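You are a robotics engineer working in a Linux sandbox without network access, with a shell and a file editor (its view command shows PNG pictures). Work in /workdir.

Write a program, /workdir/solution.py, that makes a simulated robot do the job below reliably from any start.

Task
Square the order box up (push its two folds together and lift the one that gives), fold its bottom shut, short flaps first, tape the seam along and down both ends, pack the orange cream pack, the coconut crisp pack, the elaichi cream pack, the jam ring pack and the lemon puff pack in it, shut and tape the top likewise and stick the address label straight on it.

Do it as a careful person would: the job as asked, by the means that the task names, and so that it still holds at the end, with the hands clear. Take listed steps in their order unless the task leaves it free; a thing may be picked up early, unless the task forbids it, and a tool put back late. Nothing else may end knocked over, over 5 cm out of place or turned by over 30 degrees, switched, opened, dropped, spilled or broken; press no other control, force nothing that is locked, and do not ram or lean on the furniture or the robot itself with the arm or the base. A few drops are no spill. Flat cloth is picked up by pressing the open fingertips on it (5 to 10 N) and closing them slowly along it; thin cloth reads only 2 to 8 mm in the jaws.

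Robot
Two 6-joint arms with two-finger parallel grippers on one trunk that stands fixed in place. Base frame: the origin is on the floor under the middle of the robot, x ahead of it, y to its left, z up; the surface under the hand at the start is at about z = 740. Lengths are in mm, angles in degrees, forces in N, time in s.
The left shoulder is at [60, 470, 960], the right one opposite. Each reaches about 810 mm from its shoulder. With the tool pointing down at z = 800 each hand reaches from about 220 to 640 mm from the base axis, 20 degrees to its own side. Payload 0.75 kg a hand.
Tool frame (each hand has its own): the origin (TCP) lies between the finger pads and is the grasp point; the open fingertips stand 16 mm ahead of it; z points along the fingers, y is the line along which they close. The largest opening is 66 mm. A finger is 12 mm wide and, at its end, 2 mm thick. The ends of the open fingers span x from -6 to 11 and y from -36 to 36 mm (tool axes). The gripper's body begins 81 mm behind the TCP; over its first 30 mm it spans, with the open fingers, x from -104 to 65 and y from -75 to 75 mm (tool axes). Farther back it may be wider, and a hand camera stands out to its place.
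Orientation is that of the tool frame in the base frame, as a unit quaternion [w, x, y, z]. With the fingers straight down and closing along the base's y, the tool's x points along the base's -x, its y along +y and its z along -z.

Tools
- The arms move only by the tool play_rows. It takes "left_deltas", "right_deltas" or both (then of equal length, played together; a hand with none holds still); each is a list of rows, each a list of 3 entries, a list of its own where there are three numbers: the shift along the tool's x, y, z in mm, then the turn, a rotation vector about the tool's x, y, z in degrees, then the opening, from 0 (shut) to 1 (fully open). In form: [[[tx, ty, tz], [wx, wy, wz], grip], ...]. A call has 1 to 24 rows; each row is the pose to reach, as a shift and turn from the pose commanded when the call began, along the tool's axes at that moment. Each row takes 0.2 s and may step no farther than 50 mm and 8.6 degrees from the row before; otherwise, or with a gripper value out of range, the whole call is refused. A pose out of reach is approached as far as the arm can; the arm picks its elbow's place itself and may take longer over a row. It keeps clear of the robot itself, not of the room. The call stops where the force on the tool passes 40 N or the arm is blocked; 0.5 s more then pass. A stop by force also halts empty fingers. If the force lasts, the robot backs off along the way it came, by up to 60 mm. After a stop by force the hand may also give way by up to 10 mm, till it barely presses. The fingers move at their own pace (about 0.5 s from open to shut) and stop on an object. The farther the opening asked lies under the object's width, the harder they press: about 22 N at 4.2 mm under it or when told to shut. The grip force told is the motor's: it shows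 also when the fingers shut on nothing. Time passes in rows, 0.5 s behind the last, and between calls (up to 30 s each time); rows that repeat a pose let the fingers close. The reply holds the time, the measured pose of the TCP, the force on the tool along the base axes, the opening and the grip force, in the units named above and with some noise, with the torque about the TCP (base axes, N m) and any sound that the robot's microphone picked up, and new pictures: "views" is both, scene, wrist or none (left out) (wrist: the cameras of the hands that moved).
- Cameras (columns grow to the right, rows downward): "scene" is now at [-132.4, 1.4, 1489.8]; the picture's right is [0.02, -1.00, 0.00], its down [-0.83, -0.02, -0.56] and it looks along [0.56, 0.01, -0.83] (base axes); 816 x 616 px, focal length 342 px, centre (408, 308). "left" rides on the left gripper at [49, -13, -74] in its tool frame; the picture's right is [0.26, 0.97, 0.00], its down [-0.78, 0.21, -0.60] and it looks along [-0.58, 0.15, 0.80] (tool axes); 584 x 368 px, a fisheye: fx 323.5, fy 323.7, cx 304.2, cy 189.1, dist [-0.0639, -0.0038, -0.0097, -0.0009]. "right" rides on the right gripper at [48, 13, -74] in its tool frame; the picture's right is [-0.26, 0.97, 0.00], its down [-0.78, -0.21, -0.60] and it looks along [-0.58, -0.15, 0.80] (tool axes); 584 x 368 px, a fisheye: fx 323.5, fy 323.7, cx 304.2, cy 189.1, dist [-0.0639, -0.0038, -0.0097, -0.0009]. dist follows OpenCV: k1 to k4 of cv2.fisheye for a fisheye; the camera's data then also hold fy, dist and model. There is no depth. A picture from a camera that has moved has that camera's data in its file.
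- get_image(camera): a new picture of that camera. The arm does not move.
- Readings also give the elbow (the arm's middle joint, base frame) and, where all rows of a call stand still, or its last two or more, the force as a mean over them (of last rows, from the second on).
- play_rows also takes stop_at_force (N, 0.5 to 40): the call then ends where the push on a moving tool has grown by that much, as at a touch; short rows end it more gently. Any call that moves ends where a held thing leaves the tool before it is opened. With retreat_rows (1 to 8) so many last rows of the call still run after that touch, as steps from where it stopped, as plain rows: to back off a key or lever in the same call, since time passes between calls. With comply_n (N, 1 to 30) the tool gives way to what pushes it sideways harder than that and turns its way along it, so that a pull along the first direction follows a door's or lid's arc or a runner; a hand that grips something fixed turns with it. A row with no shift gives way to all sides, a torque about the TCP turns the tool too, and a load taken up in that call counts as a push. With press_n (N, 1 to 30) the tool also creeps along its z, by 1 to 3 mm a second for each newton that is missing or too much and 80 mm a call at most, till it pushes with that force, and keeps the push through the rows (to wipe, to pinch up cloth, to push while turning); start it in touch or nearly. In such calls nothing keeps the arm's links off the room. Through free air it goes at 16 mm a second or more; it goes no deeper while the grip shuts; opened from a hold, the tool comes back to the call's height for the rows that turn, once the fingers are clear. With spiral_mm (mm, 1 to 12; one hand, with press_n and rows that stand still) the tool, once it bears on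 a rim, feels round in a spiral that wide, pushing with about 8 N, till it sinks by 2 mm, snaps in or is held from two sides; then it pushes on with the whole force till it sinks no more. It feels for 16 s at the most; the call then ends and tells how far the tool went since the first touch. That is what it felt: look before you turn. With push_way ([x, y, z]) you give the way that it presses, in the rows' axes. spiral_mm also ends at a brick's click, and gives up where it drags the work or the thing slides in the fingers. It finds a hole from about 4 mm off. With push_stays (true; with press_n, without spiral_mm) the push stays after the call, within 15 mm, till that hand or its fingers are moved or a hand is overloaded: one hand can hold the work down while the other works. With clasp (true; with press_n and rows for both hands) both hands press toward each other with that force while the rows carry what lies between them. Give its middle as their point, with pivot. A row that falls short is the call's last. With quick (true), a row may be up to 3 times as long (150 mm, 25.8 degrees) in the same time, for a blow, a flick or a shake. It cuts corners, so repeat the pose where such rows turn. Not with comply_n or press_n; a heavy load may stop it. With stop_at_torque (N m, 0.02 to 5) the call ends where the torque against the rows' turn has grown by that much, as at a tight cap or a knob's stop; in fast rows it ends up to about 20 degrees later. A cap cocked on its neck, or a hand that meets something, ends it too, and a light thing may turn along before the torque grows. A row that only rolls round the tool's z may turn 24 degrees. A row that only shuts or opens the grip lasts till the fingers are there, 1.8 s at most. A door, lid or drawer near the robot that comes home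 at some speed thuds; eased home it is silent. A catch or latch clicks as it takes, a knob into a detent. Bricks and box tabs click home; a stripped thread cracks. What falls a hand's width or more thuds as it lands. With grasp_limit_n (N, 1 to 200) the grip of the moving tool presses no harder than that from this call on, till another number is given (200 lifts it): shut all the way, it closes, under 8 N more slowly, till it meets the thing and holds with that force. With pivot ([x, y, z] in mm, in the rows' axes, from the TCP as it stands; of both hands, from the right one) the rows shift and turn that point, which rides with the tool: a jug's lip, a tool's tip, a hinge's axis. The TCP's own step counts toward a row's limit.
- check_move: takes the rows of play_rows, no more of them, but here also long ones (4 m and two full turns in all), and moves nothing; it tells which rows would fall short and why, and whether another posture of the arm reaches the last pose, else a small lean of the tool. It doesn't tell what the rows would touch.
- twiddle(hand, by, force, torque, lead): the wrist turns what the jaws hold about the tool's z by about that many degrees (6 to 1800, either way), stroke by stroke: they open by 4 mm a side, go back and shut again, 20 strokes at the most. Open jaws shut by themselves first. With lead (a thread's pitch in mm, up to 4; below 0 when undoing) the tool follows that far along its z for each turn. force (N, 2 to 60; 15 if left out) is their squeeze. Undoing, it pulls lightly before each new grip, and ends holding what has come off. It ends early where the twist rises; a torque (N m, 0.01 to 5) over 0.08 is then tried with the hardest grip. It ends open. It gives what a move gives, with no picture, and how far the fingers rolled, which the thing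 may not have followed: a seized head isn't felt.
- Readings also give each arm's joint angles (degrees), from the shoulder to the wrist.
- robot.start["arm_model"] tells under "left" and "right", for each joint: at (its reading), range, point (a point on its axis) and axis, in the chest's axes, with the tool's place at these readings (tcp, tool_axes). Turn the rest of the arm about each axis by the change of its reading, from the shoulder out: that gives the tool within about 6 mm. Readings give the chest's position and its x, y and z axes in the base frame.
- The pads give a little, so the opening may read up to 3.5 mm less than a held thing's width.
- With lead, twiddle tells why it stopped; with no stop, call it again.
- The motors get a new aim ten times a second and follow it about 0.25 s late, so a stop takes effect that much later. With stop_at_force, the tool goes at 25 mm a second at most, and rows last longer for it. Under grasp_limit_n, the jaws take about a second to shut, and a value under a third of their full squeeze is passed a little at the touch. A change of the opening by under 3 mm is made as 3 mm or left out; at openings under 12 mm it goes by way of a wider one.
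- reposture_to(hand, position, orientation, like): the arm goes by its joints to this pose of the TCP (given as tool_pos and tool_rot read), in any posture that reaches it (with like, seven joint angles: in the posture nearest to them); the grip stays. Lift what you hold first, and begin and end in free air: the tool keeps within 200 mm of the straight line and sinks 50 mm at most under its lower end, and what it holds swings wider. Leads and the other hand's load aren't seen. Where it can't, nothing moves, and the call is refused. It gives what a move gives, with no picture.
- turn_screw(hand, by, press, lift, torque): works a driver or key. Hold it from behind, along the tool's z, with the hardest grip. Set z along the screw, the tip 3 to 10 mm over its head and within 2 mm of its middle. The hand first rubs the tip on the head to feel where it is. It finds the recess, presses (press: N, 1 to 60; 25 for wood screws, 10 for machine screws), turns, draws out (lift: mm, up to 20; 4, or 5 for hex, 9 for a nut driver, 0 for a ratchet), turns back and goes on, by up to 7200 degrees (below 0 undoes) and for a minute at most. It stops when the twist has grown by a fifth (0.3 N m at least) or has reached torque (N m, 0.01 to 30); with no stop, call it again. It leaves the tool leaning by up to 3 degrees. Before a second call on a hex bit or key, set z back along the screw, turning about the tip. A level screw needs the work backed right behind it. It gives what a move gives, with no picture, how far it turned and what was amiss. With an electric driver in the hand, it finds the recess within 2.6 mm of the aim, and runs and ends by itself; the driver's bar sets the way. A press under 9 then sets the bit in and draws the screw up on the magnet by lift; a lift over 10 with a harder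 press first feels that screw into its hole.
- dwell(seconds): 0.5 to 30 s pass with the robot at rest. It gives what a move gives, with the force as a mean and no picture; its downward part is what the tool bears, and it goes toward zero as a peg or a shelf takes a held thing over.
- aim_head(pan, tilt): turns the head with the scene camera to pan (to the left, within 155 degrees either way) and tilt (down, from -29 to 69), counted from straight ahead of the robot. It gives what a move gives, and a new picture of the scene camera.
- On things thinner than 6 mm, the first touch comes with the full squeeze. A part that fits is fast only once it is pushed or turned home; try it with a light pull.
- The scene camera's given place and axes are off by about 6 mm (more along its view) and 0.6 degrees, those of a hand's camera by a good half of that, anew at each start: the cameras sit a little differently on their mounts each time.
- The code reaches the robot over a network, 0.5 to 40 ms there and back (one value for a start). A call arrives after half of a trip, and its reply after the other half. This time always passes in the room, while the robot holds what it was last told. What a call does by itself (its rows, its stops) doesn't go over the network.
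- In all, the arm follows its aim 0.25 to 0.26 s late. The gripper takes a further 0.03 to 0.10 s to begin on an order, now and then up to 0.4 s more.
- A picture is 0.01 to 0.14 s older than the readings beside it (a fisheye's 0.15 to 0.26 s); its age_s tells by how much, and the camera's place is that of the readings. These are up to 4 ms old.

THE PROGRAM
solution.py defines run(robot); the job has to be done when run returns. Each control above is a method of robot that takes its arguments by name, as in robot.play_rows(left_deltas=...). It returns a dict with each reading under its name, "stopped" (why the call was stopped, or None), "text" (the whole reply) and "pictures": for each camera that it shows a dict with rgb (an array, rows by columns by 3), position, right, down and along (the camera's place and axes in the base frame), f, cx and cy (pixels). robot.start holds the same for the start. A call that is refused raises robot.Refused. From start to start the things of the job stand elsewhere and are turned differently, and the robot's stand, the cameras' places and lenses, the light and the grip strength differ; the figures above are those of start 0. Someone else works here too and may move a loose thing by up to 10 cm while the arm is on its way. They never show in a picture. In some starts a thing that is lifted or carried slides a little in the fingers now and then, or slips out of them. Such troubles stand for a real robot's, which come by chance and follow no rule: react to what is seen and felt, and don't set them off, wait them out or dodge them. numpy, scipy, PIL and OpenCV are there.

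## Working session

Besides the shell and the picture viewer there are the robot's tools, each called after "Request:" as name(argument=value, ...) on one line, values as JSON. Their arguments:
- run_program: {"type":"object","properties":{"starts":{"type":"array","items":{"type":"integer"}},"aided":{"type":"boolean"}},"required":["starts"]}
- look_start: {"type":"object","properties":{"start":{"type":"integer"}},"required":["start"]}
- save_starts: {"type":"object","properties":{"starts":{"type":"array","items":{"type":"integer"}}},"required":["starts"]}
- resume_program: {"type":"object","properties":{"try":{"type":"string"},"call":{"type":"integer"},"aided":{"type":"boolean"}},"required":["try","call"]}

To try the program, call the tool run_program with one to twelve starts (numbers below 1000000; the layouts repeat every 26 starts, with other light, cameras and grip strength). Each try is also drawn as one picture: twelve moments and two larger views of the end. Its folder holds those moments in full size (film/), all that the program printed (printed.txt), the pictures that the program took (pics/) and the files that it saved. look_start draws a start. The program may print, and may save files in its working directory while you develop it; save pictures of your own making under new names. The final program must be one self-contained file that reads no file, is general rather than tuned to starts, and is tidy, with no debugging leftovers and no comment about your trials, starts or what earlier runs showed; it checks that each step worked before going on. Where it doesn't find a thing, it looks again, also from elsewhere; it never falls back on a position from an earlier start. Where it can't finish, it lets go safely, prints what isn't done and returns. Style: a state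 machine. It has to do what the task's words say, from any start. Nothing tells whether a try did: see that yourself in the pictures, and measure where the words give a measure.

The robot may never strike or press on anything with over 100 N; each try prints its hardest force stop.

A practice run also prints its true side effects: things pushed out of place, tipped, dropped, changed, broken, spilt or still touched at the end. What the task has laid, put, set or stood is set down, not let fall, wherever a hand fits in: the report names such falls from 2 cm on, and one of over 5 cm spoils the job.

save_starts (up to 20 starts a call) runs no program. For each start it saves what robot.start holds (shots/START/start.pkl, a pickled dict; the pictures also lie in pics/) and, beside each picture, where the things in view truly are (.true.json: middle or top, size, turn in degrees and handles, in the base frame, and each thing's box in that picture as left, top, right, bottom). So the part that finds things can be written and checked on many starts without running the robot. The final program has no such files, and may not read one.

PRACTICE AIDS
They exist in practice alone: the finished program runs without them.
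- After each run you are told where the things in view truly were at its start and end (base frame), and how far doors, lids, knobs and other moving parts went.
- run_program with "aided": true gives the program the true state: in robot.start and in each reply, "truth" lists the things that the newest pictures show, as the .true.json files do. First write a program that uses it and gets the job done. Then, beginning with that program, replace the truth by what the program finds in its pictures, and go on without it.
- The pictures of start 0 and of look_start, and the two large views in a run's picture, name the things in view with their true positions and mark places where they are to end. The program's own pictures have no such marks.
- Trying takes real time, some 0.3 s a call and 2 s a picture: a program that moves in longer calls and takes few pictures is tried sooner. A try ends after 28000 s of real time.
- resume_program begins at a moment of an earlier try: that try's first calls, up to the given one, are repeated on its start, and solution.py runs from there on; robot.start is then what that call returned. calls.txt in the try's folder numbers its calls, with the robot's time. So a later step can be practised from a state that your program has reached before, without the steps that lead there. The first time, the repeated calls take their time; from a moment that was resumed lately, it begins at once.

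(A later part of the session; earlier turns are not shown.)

Request:
run_program(starts=[0,2,4,5,19,6], aided=true)

```text
start 0: the program ran to its end; ended at 896 s after 442 calls; force stops 0; side effects: none; picture: runs/086_start0/film.png
truly, at the start (base frame, mm): order box middle [471.0, 92.0, 742.0], turned -98.0 degrees; orange cream pack middle [373.0, 400.0, 766.0], turned -94.0 degrees; order box inside top [425.0, 98.0, 833.0], turned -98.0 degrees; coconut crisp pack middle [437.0, 400.0, 766.0], turned -97.0 degrees; elaichi cream pack middle [500.0, 389.0, 766.0], turned -93.0 degrees; jam ring pack middle [565.0, 389.0, 766.0], turned -96.0 degrees; lemon puff pack middle [628.0, 378.0, 766.0], turned -94.0 degrees; address label middle [687.0, -190.0, 815.0], turned -90.0 degrees; order box back bottom flap middle [350.0, -74.0, 752.0], turned to 0.0 degrees (shut 90.0, open 0.0); order box back wall middle [448.0, -87.0, 752.0], turned to 178.0 degrees (shut 90.0, open 0.0); order box front bottom flap middle [373.0, 105.0, 742.0], turned to 0.0 degrees (shut 90.0, open 0.0); order box left bottom flap middle [383.0, 144.0, 749.0], turned to 0.0 degrees (shut 90.0, open 0.0); order box left wall middle [477.0, 131.0, 749.0], turned to 2.0 degrees (shut 90.0, open 0.0); order box back top flap middle [546.0, -100.0, 752.0], turned to 0.0 degrees (shut 90.0, open 0.0); order tray middle [501.0, 392.0, 746.0], turned -95.0 degrees; order box front top flap middle [569.0, 79.0, 742.0], turned to 0.0 degrees (shut 90.0, open 0.0)
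truly, at the end (base frame, mm): orange cream pack middle [373.0, 400.0, 766.0], turned -94.0 degrees; coconut crisp pack middle [437.0, 400.0, 766.0], turned -97.0 degrees; elaichi cream pack middle [500.0, 389.0, 766.0], turned -93.0 degrees; jam ring pack middle [565.0, 389.0, 766.0], turned -96.0 degrees; lemon puff pack middle [628.0, 378.0, 766.0], turned -94.0 degrees; address label middle [687.0, -190.0, 815.0], turned -90.0 degrees; order box back wall middle [323.0, -568.0, 943.0], turned to 85.9 degrees (shut 90.0, open 0.0); order box back bottom flap middle [231.0, -595.0, 917.0], turned to 0.1 degrees (shut 90.0, open 0.0); order box back top flap middle [414.0, -541.0, 968.0], turned to 0.1 degrees (shut 90.0, open 0.0); order box left wall middle [314.0, -447.0, 846.0], turned to 94.1 degrees (shut 90.0, open 0.0); order box left bottom flap middle [226.0, -473.0, 822.0], turned to -0.3 degrees (shut 90.0, open 0.0); order box left top flap middle [402.0, -421.0, 871.0], turned to -0.0 degrees (shut 90.0, open 0.0); order box right bottom flap middle [296.0, -727.0, 839.0], turned to 0.0 degrees (shut 90.0, open 0.0); order box right top flap middle [472.0, -675.0, 888.0], turned to 0.0 degrees (shut 90.0, open 0.0); order box front bottom flap middle [283.0, -606.0, 743.0], turned to 1.7 degrees (shut 90.0, open 0.0); order box front top flap middle [466.0, -552.0, 794.0], turned to 1.3 degrees (shut 90.0, open 0.0)
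truly, parts that move: order box back bottom flap turns from 90 (shut) to 0 (open) degrees: 0 at the start, 0 to 0.1 on the way, 0.1 at the end; order box back wall turns from 90 (shut) to 0 (open) degrees: 178 at the start, 45 to 178 on the way, 85.9 at the end; order box front bottom flap turns from 90 (shut) to 0 (open) degrees: 0 at the start, 0 to 1.8 on the way, 1.7 at the end; order box left bottom flap turns from 90 (shut) to 0 (open) degrees: 0 at the start, -0.3 to 0 on the way, -0.3 at the end; order box left wall turns from 90 (shut) to 0 (open) degrees: 2 at the start, 2 to 101.2 on the way, 94.1 at the end; order box back top flap turns from 90 (shut) to 0 (open) degrees: 0 at the start, 0 to 0.1 on the way, 0.1 at the end; order box front top flap turns from 90 (shut) to 0 (open) degrees: 0 at the start, 0 to 1.6 on the way, 1.3 at the end; order box left top flap turns from 90 (shut) to 0 (open) degrees: 0 at the start, 0 to 0 on the way, -0 at the end
square_up: the box is not to be seen
square_up: the box is not to be seen
square_up: the box is not to be seen
square_up: the box is not to be seen
square_up: the box is not to be seen
square_up: the box is not to be seen
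Not done: square the box up, shut its bottom, tape its bottom, pack the orange cream pack, pack the coconut crisp pack, pack the elaichi cream pack, pack the jam ring pack, pack the lemon puff pack, shut its top, tape its top, stick the label on, put the tape gun back

start 2: the program ran to its end; ended at 2365 s after 1621 calls; force stops 0; side effects: none; picture: runs/086_start2/film.png
truly, at the start (base frame, mm): order box middle [467.0, 104.0, 742.0], turned -82.0 degrees; orange cream pack middle [367.0, 371.0, 766.0], turned -84.0 degrees; order box inside top [420.0, 97.0, 833.0], turned -82.0 degrees; coconut crisp pack middle [431.0, 382.0, 766.0], turned -87.0 degrees; elaichi cream pack middle [495.0, 381.0, 766.0], turned -83.0 degrees; jam ring pack middle [558.0, 393.0, 766.0], turned -86.0 degrees; lemon puff pack middle [622.0, 392.0, 766.0], turned -84.0 degrees; address label middle [700.0, -188.0, 815.0], turned -91.0 degrees; order box back bottom flap middle [394.0, -88.0, 752.0], turned to 0.0 degrees (shut 90.0, open 0.0); order box front bottom flap middle [369.0, 90.0, 742.0], turned to 0.0 degrees (shut 90.0, open 0.0); order box left bottom flap middle [367.0, 130.0, 749.0], turned to 0.0 degrees (shut 90.0, open 0.0); order box back wall middle [492.0, -74.0, 752.0], turned to 178.0 degrees (shut 90.0, open 0.0); order box left wall middle [461.0, 143.0, 749.0], turned to 2.0 degrees (shut 90.0, open 0.0); order tray middle [495.0, 384.0, 746.0], turned -85.0 degrees; order box back top flap middle [590.0, -60.0, 752.0], turned to 0.0 degrees (shut 90.0, open 0.0); order box front top flap middle [564.0, 118.0, 742.0], turned to 0.0 degrees (shut 90.0, open 0.0)
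truly, at the end (base frame, mm): order box middle [425.0, -51.0, 795.0], turned -37.0 degrees; lemon puff pack middle [361.0, -112.0, 809.0], turned 54.0 degrees; address label middle [700.0, -188.0, 815.0], turned -91.0 degrees; order box back top flap middle [340.0, -160.0, 848.0], turned to 89.7 degrees (shut 90.0, open 0.0); order box back wall middle [312.0, -196.0, 795.0], turned to 88.7 degrees (shut 90.0, open 0.0); order tray middle [495.0, 384.0, 746.0], turned -85.0 degrees
truly, parts that move: order box back bottom flap turns from 90 (shut) to 0 (open) degrees: 0 at the start, -1.8 to 90.3 on the way, 90 at the end; order box front bottom flap turns from 90 (shut) to 0 (open) degrees: 0 at the start, -1.7 to 90.3 on the way, 90 at the end; order box left bottom flap turns from 90 (shut) to 0 (open) degrees: 0 at the start, -5.5 to 144.8 on the way, 89.8 at the end; order box back wall turns from 90 (shut) to 0 (open) degrees: 178 at the start, 45 to 178 on the way, 88.7 at the end; order box left wall turns from 90 (shut) to 0 (open) degrees: 2 at the start, 2 to 135 on the way, 91.3 at the end; order box back top flap turns from 90 (shut) to 0 (open) degrees: 0 at the start, -0.3 to 90.3 on the way, 89.7 at the end; order box front top flap turns from 90 (shut) to 0 (open) degrees: 0 at the start, -0.9 to 90.3 on the way, 89.9 at the end; order box left top flap turns from 90 (shut) to 0 (open) degrees: 0 at the start, -5 to 144.6 on the way, 89.7 at the end
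square_up: the box has sprung back to 27 degrees
square_up: the box is not to be seen
Tape is missing: down last end
Tape is missing: down last end
Tape is missing: down last end
Tape is missing: down last end
tape_seam: the right arm was stopped on its way
Tape is missing: down last end
Tape is missing: down last end
tape_seam: the right arm was stopped on its way
Tape is missing: down last end
Not done: tape its top, stick the label on, put the tape gun back

start 4: the program ran to its end; ended at 572 s after 377 calls; force stops 0; side effects: none; picture: runs/086_start4/film.png
truly, at the start (base frame, mm): order box middle [454.0, 129.0, 742.0], turned -93.0 degrees; orange cream pack middle [364.0, 377.0, 766.0], turned -88.0 degrees; order box inside top [407.0, 131.0, 833.0], turned -93.0 degrees; coconut crisp pack middle [428.0, 385.0, 766.0], turned -91.0 degrees; elaichi cream pack middle [492.0, 381.0, 766.0], turned -87.0 degrees; jam ring pack middle [556.0, 388.0, 766.0], turned -90.0 degrees; lemon puff pack middle [620.0, 384.0, 766.0], turned -88.0 degrees; address label middle [687.0, -190.0, 815.0], turned -90.0 degrees; order box back bottom flap middle [346.0, -46.0, 752.0], turned to 0.0 degrees (shut 90.0, open 0.0); order box front bottom flap middle [355.0, 134.0, 742.0], turned to 0.0 degrees (shut 90.0, open 0.0); order box left bottom flap middle [361.0, 173.0, 749.0], turned to 0.0 degrees (shut 90.0, open 0.0); order box back wall middle [445.0, -51.0, 752.0], turned to 178.0 degrees (shut 90.0, open 0.0); order box left wall middle [456.0, 169.0, 749.0], turned to 2.0 degrees (shut 90.0, open 0.0); order tray middle [492.0, 384.0, 746.0], turned -89.0 degrees; order box back top flap middle [543.0, -56.0, 752.0], turned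 to 0.0 degrees (shut 90.0, open 0.0); order box front top flap middle [553.0, 124.0, 742.0], turned to 0.0 degrees (shut 90.0, open 0.0)
truly, at the end (base frame, mm): order box middle [326.0, -187.0, 884.0], turned -37.0 degrees; orange cream pack middle [364.0, 377.0, 766.0], turned -88.0 degrees; order box inside top [381.0, -114.0, 931.0], turned -37.0 degrees; coconut crisp pack middle [428.0, 385.0, 766.0], turned -91.0 degrees; elaichi cream pack middle [492.0, 381.0, 766.0], turned -87.0 degrees; jam ring pack middle [556.0, 388.0, 766.0], turned -90.0 degrees; lemon puff pack middle [620.0, 384.0, 766.0], turned -88.0 degrees; address label middle [687.0, -190.0, 815.0], turned -90.0 degrees; order box front bottom flap middle [348.0, -158.0, 964.0], turned to 53.5 degrees (shut 90.0, open 0.0); order tray middle [492.0, 384.0, 746.0], turned -89.0 degrees; order box right bottom flap middle [451.0, -166.0, 934.0], turned to 88.5 degrees (shut 90.0, open 0.0)
truly, parts that move: order box back bottom flap turns from 90 (shut) to 0 (open) degrees: 0 at the start, -1.2 to 90.3 on the way, 53.5 at the end; order box front bottom flap turns from 90 (shut) to 0 (open) degrees: 0 at the start, -1.3 to 90.3 on the way, 53.5 at the end; order box left bottom flap turns from 90 (shut) to 0 (open) degrees: 0 at the start, -5.5 to 144.9 on the way, 88.5 at the end; order box back wall turns from 90 (shut) to 0 (open) degrees: 178 at the start, 45 to 178 on the way, 90.6 at the end; order box left wall turns from 90 (shut) to 0 (open) degrees: 2 at the start, 2 to 135 on the way, 89.4 at the end; order box back top flap turns from 90 (shut) to 0 (open) degrees: 0 at the start, -1.2 to 1.4 on the way, -0.2 at the end; order box front top flap turns from 90 (shut) to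 0 (open) degrees: 0 at the start, -0.5 to 2.2 on the way, 2.2 at the end; order box left top flap turns from 90 (shut) to 0 (open) degrees: 0 at the start, 0 to 0 on the way, 0 at the end
tape_seam: the right arm was stopped on its way
tape_seam: the tape gun is not to be seen
tape_seam: the tape gun is not to be seen
tape_seam: the tape gun is not to be seen
tape_seam: the tape gun is not to be seen
tape_seam: the tape gun is not to be seen
Not done: tape its bottom, pack the orange cream pack, pack the coconut crisp pack, pack the elaichi cream pack, pack the jam ring pack, pack the lemon puff pack, shut its top, tape its top, stick the label on, put the tape gun back

start 5: the program ran to its end; ended at 921 s after 620 calls; force stops 0; side effects: order pack4 is still touched; picture: runs/086_start5/film.png
truly, at the start (base frame, mm): order box middle [420.0, 103.0, 742.0], turned -90.0 degrees; orange cream pack middle [312.0, 358.0, 766.0], turned -85.0 degrees; order box inside top [373.0, 103.0, 833.0], turned -90.0 degrees; coconut crisp pack middle [375.0, 368.0, 766.0], turned -88.0 degrees; elaichi cream pack middle [439.0, 366.0, 766.0], turned -84.0 degrees; jam ring pack middle [503.0, 376.0, 766.0], turned -87.0 degrees; lemon puff pack middle [567.0, 375.0, 766.0], turned -85.0 degrees; address label middle [637.0, -190.0, 815.0], turned -90.0 degrees; order box back bottom flap middle [322.0, -78.0, 752.0], turned to 0.0 degrees (shut 90.0, open 0.0); order box back wall middle [421.0, -77.0, 752.0], turned to 178.0 degrees (shut 90.0, open 0.0); order box front bottom flap middle [321.0, 102.0, 742.0], turned to 0.0 degrees (shut 90.0, open 0.0); order box left bottom flap middle [325.0, 142.0, 749.0], turned to 0.0 degrees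 (shut 90.0, open 0.0); order box left wall middle [420.0, 143.0, 749.0], turned to 2.0 degrees (shut 90.0, open 0.0); order box back top flap middle [520.0, -76.0, 752.0], turned to 0.0 degrees (shut 90.0, open 0.0); order box front top flap middle [519.0, 104.0, 742.0], turned to 0.0 degrees (shut 90.0, open 0.0); order tray middle [439.0, 369.0, 746.0], turned -86.0 degrees
truly, at the end (base frame, mm): order box middle [479.0, 21.0, 795.0], turned -88.0 degrees; orange cream pack middle [397.0, -59.0, 769.0], turned 2.0 degrees; coconut crisp pack middle [398.0, -2.0, 766.0], turned 0.0 degrees; elaichi cream pack middle [397.0, 51.0, 768.0], turned -3.0 degrees; jam ring pack middle [243.0, 516.0, 1072.0], turned -179.0 degrees; lemon puff pack middle [566.0, 379.0, 766.0], turned -85.0 degrees; address label middle [637.0, -190.0, 815.0], turned -90.0 degrees; order tray middle [439.0, 370.0, 746.0], turned -86.0 degrees; order box left top flap middle [383.0, 154.0, 890.0], turned to -1.4 degrees (shut 90.0, open 0.0)
truly, parts that move: order box back bottom flap turns from 90 (shut) to 0 (open) degrees: 0 at the start, 0 to 90.3 on the way, 90 at the end; order box back wall turns from 90 (shut) to 0 (open) degrees: 178 at the start, 45 to 178 on the way, 88 at the end; order box front bottom flap turns from 90 (shut) to 0 (open) degrees: 0 at the start, 0 to 90.3 on the way, 90 at the end; order box left bottom flap turns from 90 (shut) to 0 (open) degrees: 0 at the start, -4.5 to 145.2 on the way, 89.7 at the end; order box left wall turns from 90 (shut) to 0 (open) degrees: 2 at the start, 2 to 135 on the way, 92 at the end; order box back top flap turns from 90 (shut) to 0 (open) degrees: 0 at the start, -1.4 to 1.7 on the way, 1.4 at the end; order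 box front top flap turns from 90 (shut) to 0 (open) degrees: 0 at the start, -0.6 to 0.4 on the way, -0.2 at the end; order box left top flap turns from 90 (shut) to 0 (open) degrees: 0 at the start, -2.3 to 0 on the way, -1.4 at the end
pack: the left arm has no posture for [ 397.  -26. 1008.]
pack: the left arm has no posture for [ 397.  -26. 1008.]
pack: the left arm has no posture for [ 397.  -26. 1008.]
pack: the left arm has no posture for [ 397.  -26. 1008.]
pack: the left arm has no posture for [ 397.  -26. 1008.]
pack: the left arm has no posture for [ 397.  -26. 1008.]
Not done: pack the jam ring pack, pack the lemon puff pack, shut its top, tape its top, stick the label on, put the tape gun back

start 19: the program ran to its end; ended at 1408 s after 964 calls; force stops 0; side effects: none; picture: runs/086_start19/film.png
truly, at the start (base frame, mm): orange cream pack middle [304.0, 422.0, 766.0], turned -86.0 degrees; order box inside top [365.0, 172.0, 833.0], turned -97.0 degrees; coconut crisp pack middle [367.0, 432.0, 766.0], turned -89.0 degrees; elaichi cream pack middle [431.0, 430.0, 766.0], turned -85.0 degrees; jam ring pack middle [495.0, 439.0, 766.0], turned -88.0 degrees; lemon puff pack middle [559.0, 437.0, 766.0], turned -86.0 degrees; address label middle [674.0, -142.0, 815.0], turned -89.0 degrees; order box back bottom flap middle [290.0, 0.0, 752.0], turned to 0.0 degrees (shut 90.0, open 0.0); order box back wall middle [388.0, -13.0, 752.0], turned to 178.0 degrees (shut 90.0, open 0.0); order box front bottom flap middle [313.0, 178.0, 742.0], turned to 0.0 degrees (shut 90.0, open 0.0); order box left bottom flap middle [322.0, 218.0, 749.0], turned to 0.0 degrees (shut 90.0, open 0.0); order box back top flap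 middle [486.0, -25.0, 752.0], turned to 0.0 degrees (shut 90.0, open 0.0); order box left wall middle [417.0, 206.0, 749.0], turned to 2.0 degrees (shut 90.0, open 0.0); order box front top flap middle [510.0, 153.0, 742.0], turned to 0.0 degrees (shut 90.0, open 0.0); order box left top flap middle [511.0, 193.0, 749.0], turned to 0.0 degrees (shut 90.0, open 0.0); red tape gun middle [428.0, -232.0, 769.0], turned 24.0 degrees
truly, at the end (base frame, mm): order box middle [430.0, -57.0, 795.0], turned -38.0 degrees; lemon puff pack middle [365.0, -118.0, 809.0], turned 52.0 degrees; address label middle [674.0, -142.0, 815.0], turned -89.0 degrees; order tray middle [431.0, 433.0, 746.0], turned -87.0 degrees; order box back top flap middle [341.0, -163.0, 848.0], turned to 90.3 degrees (shut 90.0, open 0.0); order box back wall middle [313.0, -199.0, 795.0], turned to 88.4 degrees (shut 90.0, open 0.0)
truly, parts that move: order box back bottom flap turns from 90 (shut) to 0 (open) degrees: 0 at the start, 0 to 90.3 on the way, 90 at the end; order box back wall turns from 90 (shut) to 0 (open) degrees: 178 at the start, 45 to 178 on the way, 88.4 at the end; order box front bottom flap turns from 90 (shut) to 0 (open) degrees: 0 at the start, 0 to 90.3 on the way, 90 at the end; order box left bottom flap turns from 90 (shut) to 0 (open) degrees: 0 at the start, -4.3 to 145.3 on the way, 89.7 at the end; order box back top flap turns from 90 (shut) to 0 (open) degrees: 0 at the start, -2.2 to 90.3 on the way, 90.3 at the end; order box left wall turns from 90 (shut) to 0 (open) degrees: 2 at the start, 2 to 135 on the way, 91.6 at the end; order box front top flap turns from 90 (shut) to 0 (open) degrees: 0 at the start, -0.5 to 90.3 on the way, 90.3 at the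 end; order box left top flap turns from 90 (shut) to 0 (open) degrees: 0 at the start, -5.4 to 145.6 on the way, 90 at the end
Tape is missing: along seam, down last end
tape_seam: the box is not to be seen
tape_seam: the box is not to be seen
tape_seam: the box is not to be seen
tape_seam: the box is not to be seen
tape_seam: the box is not to be seen
Not done: tape its top, stick the label on, put the tape gun back

start 6: the program ran to its end; ended at 1366 s after 945 calls; force stops 0; side effects: none; picture: runs/086_start6/film.png
truly, at the start (base frame, mm): order box middle [422.0, 193.0, 742.0], turned -88.0 degrees; orange cream pack middle [325.0, 427.0, 766.0], turned -84.0 degrees; order box inside top [375.0, 192.0, 833.0], turned -88.0 degrees; coconut crisp pack middle [388.0, 439.0, 766.0], turned -87.0 degrees; elaichi cream pack middle [452.0, 438.0, 766.0], turned -83.0 degrees; jam ring pack middle [515.0, 450.0, 766.0], turned -86.0 degrees; lemon puff pack middle [580.0, 450.0, 766.0], turned -84.0 degrees; address label middle [637.0, -140.0, 815.0], turned -90.0 degrees; order box back bottom flap middle [328.0, 10.0, 752.0], turned to 0.0 degrees (shut 90.0, open 0.0); order box back wall middle [427.0, 13.0, 752.0], turned to 178.0 degrees (shut 90.0, open 0.0); order box front bottom flap middle [323.0, 190.0, 742.0], turned to 0.0 degrees (shut 90.0, open 0.0); order box left bottom flap middle [326.0, 231.0, 749.0], turned to 0.0 degrees (shut 90.0, open 0.0); order box left wall middle [421.0, 233.0, 749.0], turned to 2.0 degrees (shut 90.0, open 0.0); order box back top flap middle [526.0, 16.0, 752.0], turned to 0.0 degrees (shut 90.0, open 0.0); order tray middle [452.0, 441.0, 746.0], turned -85.0 degrees; order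 box left top flap middle [516.0, 236.0, 749.0], turned to 0.0 degrees (shut 90.0, open 0.0)
truly, at the end (base frame, mm): order box middle [332.0, -179.0, 884.0], turned -39.0 degrees; orange cream pack middle [325.0, 427.0, 766.0], turned -84.0 degrees; order box inside top [389.0, -108.0, 931.0], turned -39.0 degrees; coconut crisp pack middle [388.0, 439.0, 766.0], turned -87.0 degrees; elaichi cream pack middle [452.0, 438.0, 766.0], turned -83.0 degrees; jam ring pack middle [515.0, 450.0, 766.0], turned -86.0 degrees; lemon puff pack middle [580.0, 450.0, 766.0], turned -84.0 degrees; address label middle [637.0, -140.0, 815.0], turned -90.0 degrees; order tray middle [452.0, 441.0, 746.0], turned -85.0 degrees; order box front bottom flap middle [361.0, -144.0, 937.0], turned to 89.8 degrees (shut 90.0, open 0.0)
truly, parts that move: order box back bottom flap turns from 90 (shut) to 0 (open) degrees: 0 at the start, -1.2 to 90.3 on the way, 90.2 at the end; order box back wall turns from 90 (shut) to 0 (open) degrees: 178 at the start, 45 to 178 on the way, 88.7 at the end; order box front bottom flap turns from 90 (shut) to 0 (open) degrees: 0 at the start, -0.7 to 90.3 on the way, 89.8 at the end; order box left bottom flap turns from 90 (shut) to 0 (open) degrees: 0 at the start, -3.8 to 145 on the way, 90 at the end; order box left wall turns from 90 (shut) to 0 (open) degrees: 2 at the start, 2 to 135 on the way, 91.3 at the end; order box back top flap turns from 90 (shut) to 0 (open) degrees: 0 at the start, -1.4 to 1.5 on the way, 0.8 at the end; order box left top flap turns from 90 (shut) to 0 (open) degrees: 0 at the start, 0 to 0 on the way, 0 at the end; order box front top flap turns from 90 (shut) to 0 (open) degrees: 0 at the start, -0.6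 to 1.8 on the way, 0.3 at the end
Tape is missing: along seam, down last end
Tape is missing: along seam, down last end
Tape is missing: down last end
Tape is missing: down last end
Tape is missing: down last end
Tape is missing: down last end
Not done: tape its bottom, pack the orange cream pack, pack the coconut crisp pack, pack the elaichi cream pack, pack the jam ring pack, pack the lemon puff pack, shut its top, tape its top, stick the label on, put the tape gun back
```

```bash
cd /workdir; cat o.sh c.sh; for s in 0 2; do echo "#### $s"; grep -E "^==|!!|END" runs/086_start$s/out.txt | cut -c1-170 | head -40; done
```

```text
#!/bin/bash
# o.sh [run]: the dev log of a run
D=${1:+$(ls -d /workdir/runs/$1* | tail -1)}; D=${D:-$(ls -d /workdir/runs/* | tail -1)}; ln -sfn $D /workdir/last; echo $D; cut -c1-${W:-200} $D/out.txt | sed -E 's/ b\(0 0 0 0\)//g; s/ t\(0 0 0 0\)//g; s/ b\(90 90 90 90\)/ B/g; s/ t\(90 90 90 90\)/ T/g; s/ lag\([^)]*\)//g; s/ F\([^)]*\)//g' | tail -${N:-70}
#!/bin/bash
# c.sh from to: the call log of the last run
awk -v a=$1 -v b=$2 '$1>=a && $1<=b' /workdir/last/calls.log | grep -v "${X:- swing }" | sed -E 's/ b\(0 0 0 0\)//g; s/ t\(0 0 0 0\)//g; s/ b\(90 90 90 90\)/ B/g; s/ t\(90 90 90 90\)/ T/g; s/ F\([^)]*\)//g; s/^([0-9]+) [^ ]*\/([a-z_]+:[0-9]+) /\1 \2 /' | cut -c1-${W:-230}
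#### 0
== 0 survey try0 t=0 real=0 [471.3 91.6 yaw82.5 r90 s2 b(0 0 0 0) t(0 0 0 0)] tilt0
== 73 park_gun try0 t=75 real=60 
== 109 square_up try0 t=110 real=80 
  !! at square_up:1651/see_shear:1593/see_box:1316/seek:1303
  !! 212 square_up: the box is not to be seen
== 216 square_up try1 t=370 real=370 [347.8 -580.0 yaw105.8 r90 s94 b(2 0 0 0) t(1 0 0 0)] e51
  !! at square_up:1645/see_shear:1593/see_box:1316/seek:1303
  !! 256 square_up: the box is not to be seen
== 260 square_up try2 t=472 real=478 [347.8 -580.0 yaw105.8 r90 s94 b(2 0 0 0) t(1 0 0 0)] e51
  !! at square_up:1645/see_shear:1593/see_box:1316/seek:1303
  !! 300 square_up: the box is not to be seen
== 304 square_up try3 t=572 real=584 [347.8 -580.0 yaw105.8 r90 s94 b(2 0 0 0) t(1 0 0 0)] e51
  !! at square_up:1645/see_shear:1593/see_box:1316/seek:1303
  !! 344 square_up: the box is not to be seen
== 348 square_up try4 t=676 real=689 [347.8 -580.0 yaw105.8 r90 s94 b(2 0 0 0) t(1 0 0 0)] e51
  !! at square_up:1645/see_shear:1593/see_box:1316/seek:1303
  !! 388 square_up: the box is not to be seen
== 392 square_up try5 t=783 real=800 [347.8 -580.0 yaw105.8 r90 s94 b(2 0 0 0) t(1 0 0 0)] e51
  !! at square_up:1645/see_shear:1593/see_box:1316/seek:1303
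  !! 432 square_up: the box is not to be seen
  !! 442 Not done: square the box up, shut its bottom, tape its bottom, pack the orange cream pack, pack the coconut crisp pack, pack the elaichi cream pack, pack the jam
END 442 t=896 real=909
#### 2
== 0 survey try0 t=0 real=0 [466.5 103.9 yaw98.2 r90 s2 b(0 0 0 0) t(0 0 0 0)] tilt0
== 73 park_gun try0 t=75 real=59 
== 109 square_up try0 t=111 real=79 
  !! at square_up:1652
  !! 175 square_up: the box has sprung back to 27 degrees
== 179 square_up try1 t=278 real=224 [411.1 -30.0 yaw92.1 r90 s33 b(0 0 0 0) t(0 0 0 0)] tilt0
  !! at square_up:1646/place_box:1366/see_box:1316/seek:1303
  !! 260 square_up: the box is not to be seen
== 264 square_up try2 t=403 real=333 
== 319 stand_bottom_up try0 t=548 real=447 [401.1 -90.0 yaw88.9 r90 s95 b(0 0 0 0) t(0 0 0 0)] tilt0
== 349 present_box try0 t=605 real=483 [387.8 -26.7 yaw91.3 r180 s88 b(0 0 0 0) t(0 0 0 0)]
== 369 shut_flaps try0 t=633 real=505 [376.7 -114.0 yaw136.9 r180 s87 b(0 -1 0 1) t(0 0 0 0)]
== 415 tape_seam try0 t=743 real=581 [390.2 -107.9 yaw142.6 r180 s92 b(90 90 90 90) t(0 0 0 0)]
== 499 check_tape try0 t=858 real=677 [390.1 -108.2 yaw142.5 r180 s92 b(90 90 90 90) t(2 0 0 0)]
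  !! 542 Tape is missing: down last end
== 542 tape_seam try1 t=908 real=713 [388.6 -107.8 yaw142.8 r180 s90 b(90 90 90 90) t(0 0 0 0)]
== 604 check_tape try1 t=996 real=786 [390.4 -107.6 yaw142.7 r180 s92 b(90 90 90 90) t(1 0 0 0)]
  !! 647 Tape is missing: down last end
== 647 tape_seam try2 t=1047 real=817 [388.5 -107.1 yaw143.3 r180 s90 b(90 90 90 90) t(0 0 0 0)]
== 709 check_tape try2 t=1135 real=883 [390.5 -107.4 yaw142.8 r180 s92 b(90 90 90 90) t(1 0 0 0)]
  !! 750 Tape is missing: down last end
== 750 tape_seam try3 t=1184 real=914 [389.3 -107.1 yaw143.2 r180 s90 b(90 90 90 90) t(0 0 0 0)]
== 812 check_tape try3 t=1272 real=981 [391.4 -106.2 yaw142.8 r180 s92 b(90 90 90 90) t(0 0 0 0)]
== 854 stand_upright try0 t=1323 real=1012 [389.8 -105.8 yaw143.0 r180 s90 b(90 90 90 90) t(0 0 0 0)]
== 894 pack try0 t=1392 real=1059 [382.3 40.1 yaw91.2 r0 s90 b(90 90 90 90) t(0 0 0 0)]
== 924 pack try0 t=1434 real=1087 [383.5 38.5 yaw91.5 r0 s92 b(90 90 90 90) t(0 0 0 0)]
== 956 pack try0 t=1476 real=1116 [383.5 38.5 yaw91.5 r0 s92 b(90 90 90 90) t(0 0 0 0)]
== 989 pack try0 t=1518 real=1145 [383.6 38.5 yaw91.6 r0 s92 b(90 90 90 90) t(0 0 0 0)]
== 1021 pack try0 t=1558 real=1172 [383.5 38.5 yaw91.5 r0 s92 b(90 90 90 90) t(0 0 0 0)]
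== 1053 present_box try0 t=1598 real=1198 [383.6 38.5 yaw91.6 r0 s92 b(90 90 90 90) t(0 0 0 0)]
== 1073 shut_flaps try0 t=1625 real=1219 [380.5 -119.3 yaw138.4 r0 s92 b(90 90 90 90) t(0 -1 0 1)]
== 1118 tape_seam try0 t=1726 real=1291 [371.1 -125.9 yaw143.4 r0 s92 b(90 90 90 90) t(90 90 90 90)]
== 1213 check_tape try0 t=1855 real=1402 [370.5 -124.8 yaw143.4 r0 s91 b(90 90 90 90) t(90 90 90 90)]
  !! 1253 Tape is missing: down last end
== 1253 tape_seam try1 t=1902 real=1430 [370.1 -124.6 yaw143.3 r0 s91 b(90 90 90 90) t(90 90 90 90)]
  !! at tape_seam:1794/turn_gun:1529/travel:639/swing:332
  !! 1282 tape_seam: the right arm was stopped on its way
== 1282 tape_seam try2 t=1935 real=1458 [370.2 -124.8 yaw143.3 r0 s91 b(90 90 90 90) t(90 90 90 90)]
== 1340 check_tape try1 t=2016 real=1525 [370.4 -124.8 yaw143.4 r0 s91 b(90 90 90 90) t(90 90 90 90)]
  !! 1381 Tape is missing: down last end
```

```bash
cd /workdir && ./o.sh 086_start0 >/dev/null; ./c.sh 109 180 | cut -c1-260; echo; ./o.sh 086_start2 >/dev/null; ./c.sh 135 175 | cut -c1-260
```

```text
109 seek:1289 look scene
111 seek:1289 look scene
112 approach:1344 L(255 511 1104) lag(-1 1 5) push(4 1 -9) o53   
116 approach:1344 R(254 -519 1097) lag(-3 0 -1) push(4 -1 3) o53   [471.4 91.7 yaw82.5 r90 s2] tilt0
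121 approach:1346 look scene
122 drag_box:1396 L(479 162 767) lag(-2 0 -3) push(-1 1 -4) o53 | R(447 -134 770) lag(0 1 0) push(-1 -1 -6) o53   [471.0 91.6 yaw82.7 r90 s2] tilt0
123 drag_box:1398 L(405 24 832) lag(0 0 1) push(0 0 0) o53 | R(404 -274 831) lag(-2 0 0) push(2 1 -1) o53   [410.5 -33.1 yaw88.1 r90 s2] tilt0
125 seek:1289 look scene
130 approach:1346 look scene
131 open_box:1607 L(419 122 767) lag(0 1 0) push(0 0 0) o53 | R(406 -367 771) lag(0 -2 1) push(0 0 0) o53   [410.5 -33.1 yaw88.1 r90 s2] tilt0
132 open_box:1608 L(424 117 758) lag(6 9 0) push(1 -5 -5) o53 | R(404 -354 760) lag(-1 -2 0) push(1 1 -1) o53   [410.5 -33.1 yaw88.1 r90 s2] tilt0
133 open_box:1610 L(420 108 757) lag(2 1 0) push(-1 -21 -3) o53 | R(405 -351 760) lag(-1 1 0) push(1 20 0) o53   [410.4 -32.6 yaw88.4 r90 s2] tilt0
134 open_box:1610 L(420 108 757) lag(2 1 0) push(-2 -20 -2) o53 | R(405 -350 769) lag(0 1 -1) push(0 20 2) o53   [410.8 -32.6 yaw88.3 r90 s5] tilt0
135 open_box:1610 L(420 108 757) lag(2 0 0) push(-3 -19 -1) o53 | R(406 -349 784) lag(0 1 0) push(-1 20 2) o53   [411.0 -33.4 yaw88.5 r90 s10] tilt0
136 open_box:1610 L(420 108 757) lag(1 -1 0) push(-3 -13 -1) o53 | R(406 -341 816) lag(0 2 2) push(1 15 -3) o53   [410.9 -33.8 yaw88.5 r90 s20] tilt0
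137 open_box:1610 L(420 108 757) lag(1 -1 0) push(-3 -7 1) o53 | R(407 -330 841) lag(1 0 1) push(0 10 -2) o53   [410.9 -34.4 yaw88.6 r90 s29] tilt0
138 open_box:1610 L(419 109 757) lag(0 -1 0) push(-3 -3 0) o54 | R(408 -315 864) lag(1 -2 1) push(0 7 -3) o53   [410.7 -34.0 yaw88.8 r90 s38] tilt0
139 open_box:1610 L(418 112 757) lag(0 0 0) push(-1 -3 -2) o53 | R(410 -284 895) lag(3 -6 3) push(2 7 -7) o53   [411.3 -32.9 yaw89.0 r90 s52] tilt0
140 open_box:1610 L(419 116 756) lag(0 1 0) push(0 -3 -2) o53 | R(413 -242 915) lag(5 -5 5) push(1 7 -8) o53   [411.9 -31.9 yaw89.4 r90 s68] tilt1
141 open_box:1610 L(419 118 755) lag(1 1 0) push(-1 -2 -1) o53 | R(413 -190 929) lag(4 2 9) push(-1 3 -10) o53   [412.2 -32.6 yaw89.2 r90 s86] e5 tilt1
142 open_box:1610 L(419 119 754) lag(0 1 -1) push(0 -2 -3) o53 | R(410 -144 917) lag(-1 1 -1) push(0 1 0) o53   [409.3 -32.2 yaw88.6 r90 s101] e8 tilt2
144 open_box:1615 L(418 118 757) lag(0 -1 0) push(-1 1 2) o53 | R(406 -325 858) lag(0 2 0) push(0 -1 1) o53   [409.5 -30.2 yaw88.4 r90 s39] tilt0
145 open_box:1615 L(417 141 844) lag(-2 2 -3) push(1 -1 2) o53 | R(405 -352 942) lag(0 0 0) push(1 0 0) o53   [409.5 -30.2 yaw88.4 r90 s39] tilt0
151 seek:1289 look scene
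158 approach:1346 look scene
159 set_creases:1633 L(416 128 758) lag(-1 0 0) push(1 0 -1) o53 | R(409 -287 895) lag(0 1 1) push(1 0 -2) o53   [409.4 -30.2 yaw88.4 r90 s39] tilt0
160 set_creases:1634 L(421 127 755) lag(4 6 -1) push(-1 -4 -2) o53 | R(419 -168 947) lag(7 -2 17) push(4 9 -20) o52   [414.3 -23.0 yaw89.1 r90 s80] e6 tilt1
161 set_creases:1634 L(421 127 754) lag(4 5 -1) push(-1 -4 -3) o53 | R(419 -131 951) lag(7 3 20) push(2 5 -24) o51   [414.1 -23.6 yaw89.1 r90 s93] e7 tilt2
162 lift_off:395 L(420 292 903) lag(-1 1 -1) push(0 0 2) o53   [413.9 -20.7 yaw89.2 r90 s91] tilt0
163 set_creases:1636 R(424 -45 898) lag(9 -2 18) push(5 9 -18) o52   [418.0 -61.8 yaw89.1 r90 s135 t(1 0 0 0)] tilt0
165 set_creases:1638 R(406 -137 928) lag(-7 5 -5) push(1 0 -1) o53   [397.0 -117.5 yaw90.4 r90 s120 t(2 0 0 0)] tilt2
166 set_creases:1638 R(405 -141 928) lag(-8 6 -4) push(1 -1 -1) o53   [396.7 -121.2 yaw90.6 r90 s120 t(2 0 0 0)] tilt2
167 set_creases:1639 R(412 -157 952) lag(-1 1 0) push(1 0 0) o53   [404.2 -125.2 yaw88.9 r90 s114 t(1 0 0 0)] e22 tilt5
168 set_creases:1640 R(412 -187 1012) lag(0 1 0) push(0 0 1) o53   [405.6 -143.4 yaw87.3 r90 s102 t(1 0 0 0)] e77 tilt19
174 seek:1289 look scene
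178 seek:1293 look scene

135 open_box:1610 L(405 103 756) lag(0 0 -2) push(-1 -20 0) o53 | R(416 -357 769) lag(1 0 0) push(-2 21 2) o53   [412.8 -36.1 yaw91.4 r90 s5] tilt0
136 open_box:1610 L(405 103 755) lag(0 0 -2) push(-1 -19 0) o53 | R(416 -355 785) lag(1 0 0) push(-2 21 0) o53   [412.8 -36.6 yaw91.3 r90 s10] tilt0
137 open_box:1610 L(405 103 755) lag(0 -1 -2) push(-3 -11 3) o53 | R(415 -348 815) lag(1 -1 1) push(-1 15 -1) o53   [412.5 -37.4 yaw91.4 r90 s20] tilt0
138 open_box:1610 L(404 103 755) lag(-1 -1 -3) push(-3 -6 3) o53 | R(415 -337 841) lag(1 -2 1) push(-1 11 -2) o53   [412.5 -37.3 yaw91.4 r90 s29] tilt0
139 open_box:1610 L(404 105 755) lag(-1 0 -3) push(-3 -3 3) o53 | R(416 -321 865) lag(2 -3 2) push(-1 7 -4) o53   [412.6 -35.9 yaw91.5 r90 s38] tilt0
140 open_box:1610 L(404 108 754) lag(-1 1 -3) push(-1 -3 1) o53 | R(416 -288 895) lag(3 -5 3) push(1 6 -6) o53   [412.9 -34.4 yaw91.5 r90 s52] tilt0
141 open_box:1610 L(404 112 754) lag(-1 2 -3) push(-1 -3 1) o53 | R(417 -246 915) lag(5 -4 5) push(0 5 -7) o52   [413.0 -34.2 yaw91.7 r90 s69] tilt1
142 open_box:1610 L(403 114 752) lag(-1 2 -3) push(-1 -2 2) o53 | R(415 -195 928) lag(4 1 8) push(-1 3 -8) o52   [412.6 -35.2 yaw91.8 r90 s86] e6 tilt1
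143 open_box:1610 L(402 114 751) lag(-2 1 -3) push(0 -2 0) o53 | R(409 -148 918) lag(-1 1 0) push(-1 1 -1) o53   [409.7 -35.5 yaw91.5 r90 s102] e8 tilt2
145 open_box:1615 L(405 115 758) lag(1 0 1) push(-1 1 1) o53 | R(414 -331 859) lag(-1 0 0) push(0 0 0) o53   [412.2 -31.2 yaw91.4 r90 s40] tilt0
146 open_box:1615 L(403 134 847) lag(-1 0 0) push(0 0 1) o53 | R(415 -357 943) lag(0 0 1) push(-1 0 0) o53   [412.2 -31.2 yaw91.4 r90 s40] tilt0
152 seek:1289 look scene
159 approach:1346 look scene
160 set_creases:1633 L(406 130 758) lag(0 0 1) push(1 -1 -1) o53 | R(415 -286 893) lag(-1 0 0) push(0 0 1) o53   [412.3 -31.2 yaw91.3 r90 s40] tilt0
161 set_creases:1634 L(401 119 754) lag(-6 -4 -2) push(1 0 -1) o53 | R(409 -161 927) lag(-5 3 -4) push(-1 -1 0) o53   [410.7 -30.0 yaw92.2 r90 s33] tilt0
162 set_creases:1634 L(401 119 753) lag(-6 -4 -2) push(-1 2 2) o53 | R(408 -131 922) lag(-6 1 -10) push(0 0 -1) o53   [410.7 -30.0 yaw92.2 r90 s33] tilt0
163 lift_off:395 L(402 292 904) lag(-2 -1 0) push(1 0 0) o53   [410.9 -29.9 yaw92.1 r90 s33] tilt0
164 set_creases:1636 R(412 -43 874) lag(0 -2 -6) push(-1 -1 0) o53   [410.7 -29.9 yaw92.1 r90 s33] tilt0
166 set_creases:1638 R(407 -137 925) lag(-7 3 -7) push(0 0 0) o53   [410.9 -29.9 yaw92.1 r90 s33] tilt0
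167 set_creases:1638 R(407 -142 925) lag(-7 4 -7) push(0 0 0) o53   [410.9 -29.9 yaw92.1 r90 s33] tilt0
168 set_creases:1639 R(414 -155 953) lag(0 1 1) push(0 -1 0) o53   [410.9 -29.9 yaw92.1 r90 s33] tilt0
169 set_creases:1640 R(415 -186 1013) lag(0 0 1) push(0 0 0) o53   [410.9 -29.9 yaw92.1 r90 s33] tilt0
175 seek:1289 look scene
```

```bash
cd /workdir && ./o.sh 086_start6 | tail -22 | cut -c1-170; cat gunlog.py | head -40
```

```text
== 833 tape_seam try5 t=1220 real=937 [388.6 -107.3 yaw141.4 r180 s90 B]
    835 see_box [386.1 -105.2 yaw141.8 r180 s90 B] c0.16 T[388.6 -107.3 yaw141.4 r180 s90 B]
    844 see_gun (592 -471 768) 21.2 T?
      850 fit tape (594 -473 768) 22 share 0.38 off (2 -2 0)
    860 see_box [385.9 -105.9 yaw141.8 r180 s90 B] c0.14 T[389.6 -107.7 yaw141.4 r180 s91 B t(0 0 1 0)]
    860 gun_sag 2 T(34 2 1 2)tw-1
    867 roll_tape (-172, 34, -15) rips 0  R(593 -256 1153) push(0 0 1) o21 TR(-163 0 29) box(390 -108 141)
    869 see_gun_in_hand seat[32.5  0.   0.  -2.6] T(34 6 -2 2)tw-0 (-172 -1 34) TR(-163 0 28) box(390 -108 141)
    870 roll_tape (-116, 34, -10) rips 0  R(534 -214 1157) push(1 0 2) o21 TR(-110 4 26) box(390 -108 141)
    872 see_roller seat[31.5  0.   0.  -2.6] aside -15 T(34 6 -2 2)tw0 (-102 7 32) TR(-111 3 25) box(390 -108 141)
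    873 roll_tape (-50, 36, -10) rips 0  R(483 -174 1158) push(0 0 2) o21 TR(-45 1 27) box(390 -108 141)
    882 roll_tape (-55, 34, 24) rips 0  R(394 -103 1162) push(-4 -3 5) o21 TR(-47 -3 25) box(390 -107 141)
    884 see_roller seat[31.7  0.   0.  -2.6] aside -9 T(33 6 -1 0)tw0 (-41 0 29) TR(-47 -1 24) box(390 -107 141)
    886 roll_tape (124, 36, 50) rips 0  R(193 58 1128) push(-1 -2 1) o22 TR(129 -3 28) box(390 -107 141)
    887 roll_tape (172, 24, 60) rips 0  R(136 103 1091) push(-1 -2 2) o22 TR(179 -5 13) box(390 -107 141)
    893 roll_tape (180, 10, 58) rips 2  R(130 106 1079) push(0 0 3) o23 TR(212 3 -26) box(390 -108 141)
    895 roll_tape (208, 70, 45) rips 0 SNAP R(135 102 1170) push(0 0 2) o23 TR(241 4 44) box(390 -108 141)
== 895 check_tape try5 t=1309 real=1003 [389.6 -107.5 yaw141.3 r180 s91 B t(0 0 1 0)]
    928 see_box [386.0 -104.9 yaw141.4 r180 s90 B] c0.16 T[390.7 -108.2 yaw140.4 r180 s90 B]
  !! 937 Tape is missing: down last end
  !! 943 Not done: tape its bottom, pack the orange cream pack, pack the coconut crisp pack, pack the elaichi cream pack, pack the jam ring pack, pack the lemon puff pack
END 943 t=1366 real=1035
import sys
from tap import *
run,a,b=sys.argv[1],int(sys.argv[2]),int(sys.argv[3]); key=sys.argv[4] if len(sys.argv)>4 else 'gun'; h=sys.argv[5] if len(sys.argv)>5 else 'right'
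for e in readlog(run):
    if a<=e['n']<=b and e['name']!='get_image':
        r=e['r']; g=[t for t in r.get('truth',[]) if key in t['name']]
        print(e['n'],e['name'][:6],I(r[h+'_tool_pos']),'F',I(r[h+'_wrist_force']),'o',r[h+'_opening'],'q',I(np.array(r[h+'_joint angles'])[[0,1,3,4,5,6]]),(r.get('stopped') or '')[:70],r.get('heard') or '',*[f"{I(t.get('centre') or t['middle'])} y{t['yaw']:.0f} t{t['tilt']:.0f}" for t in g])
```

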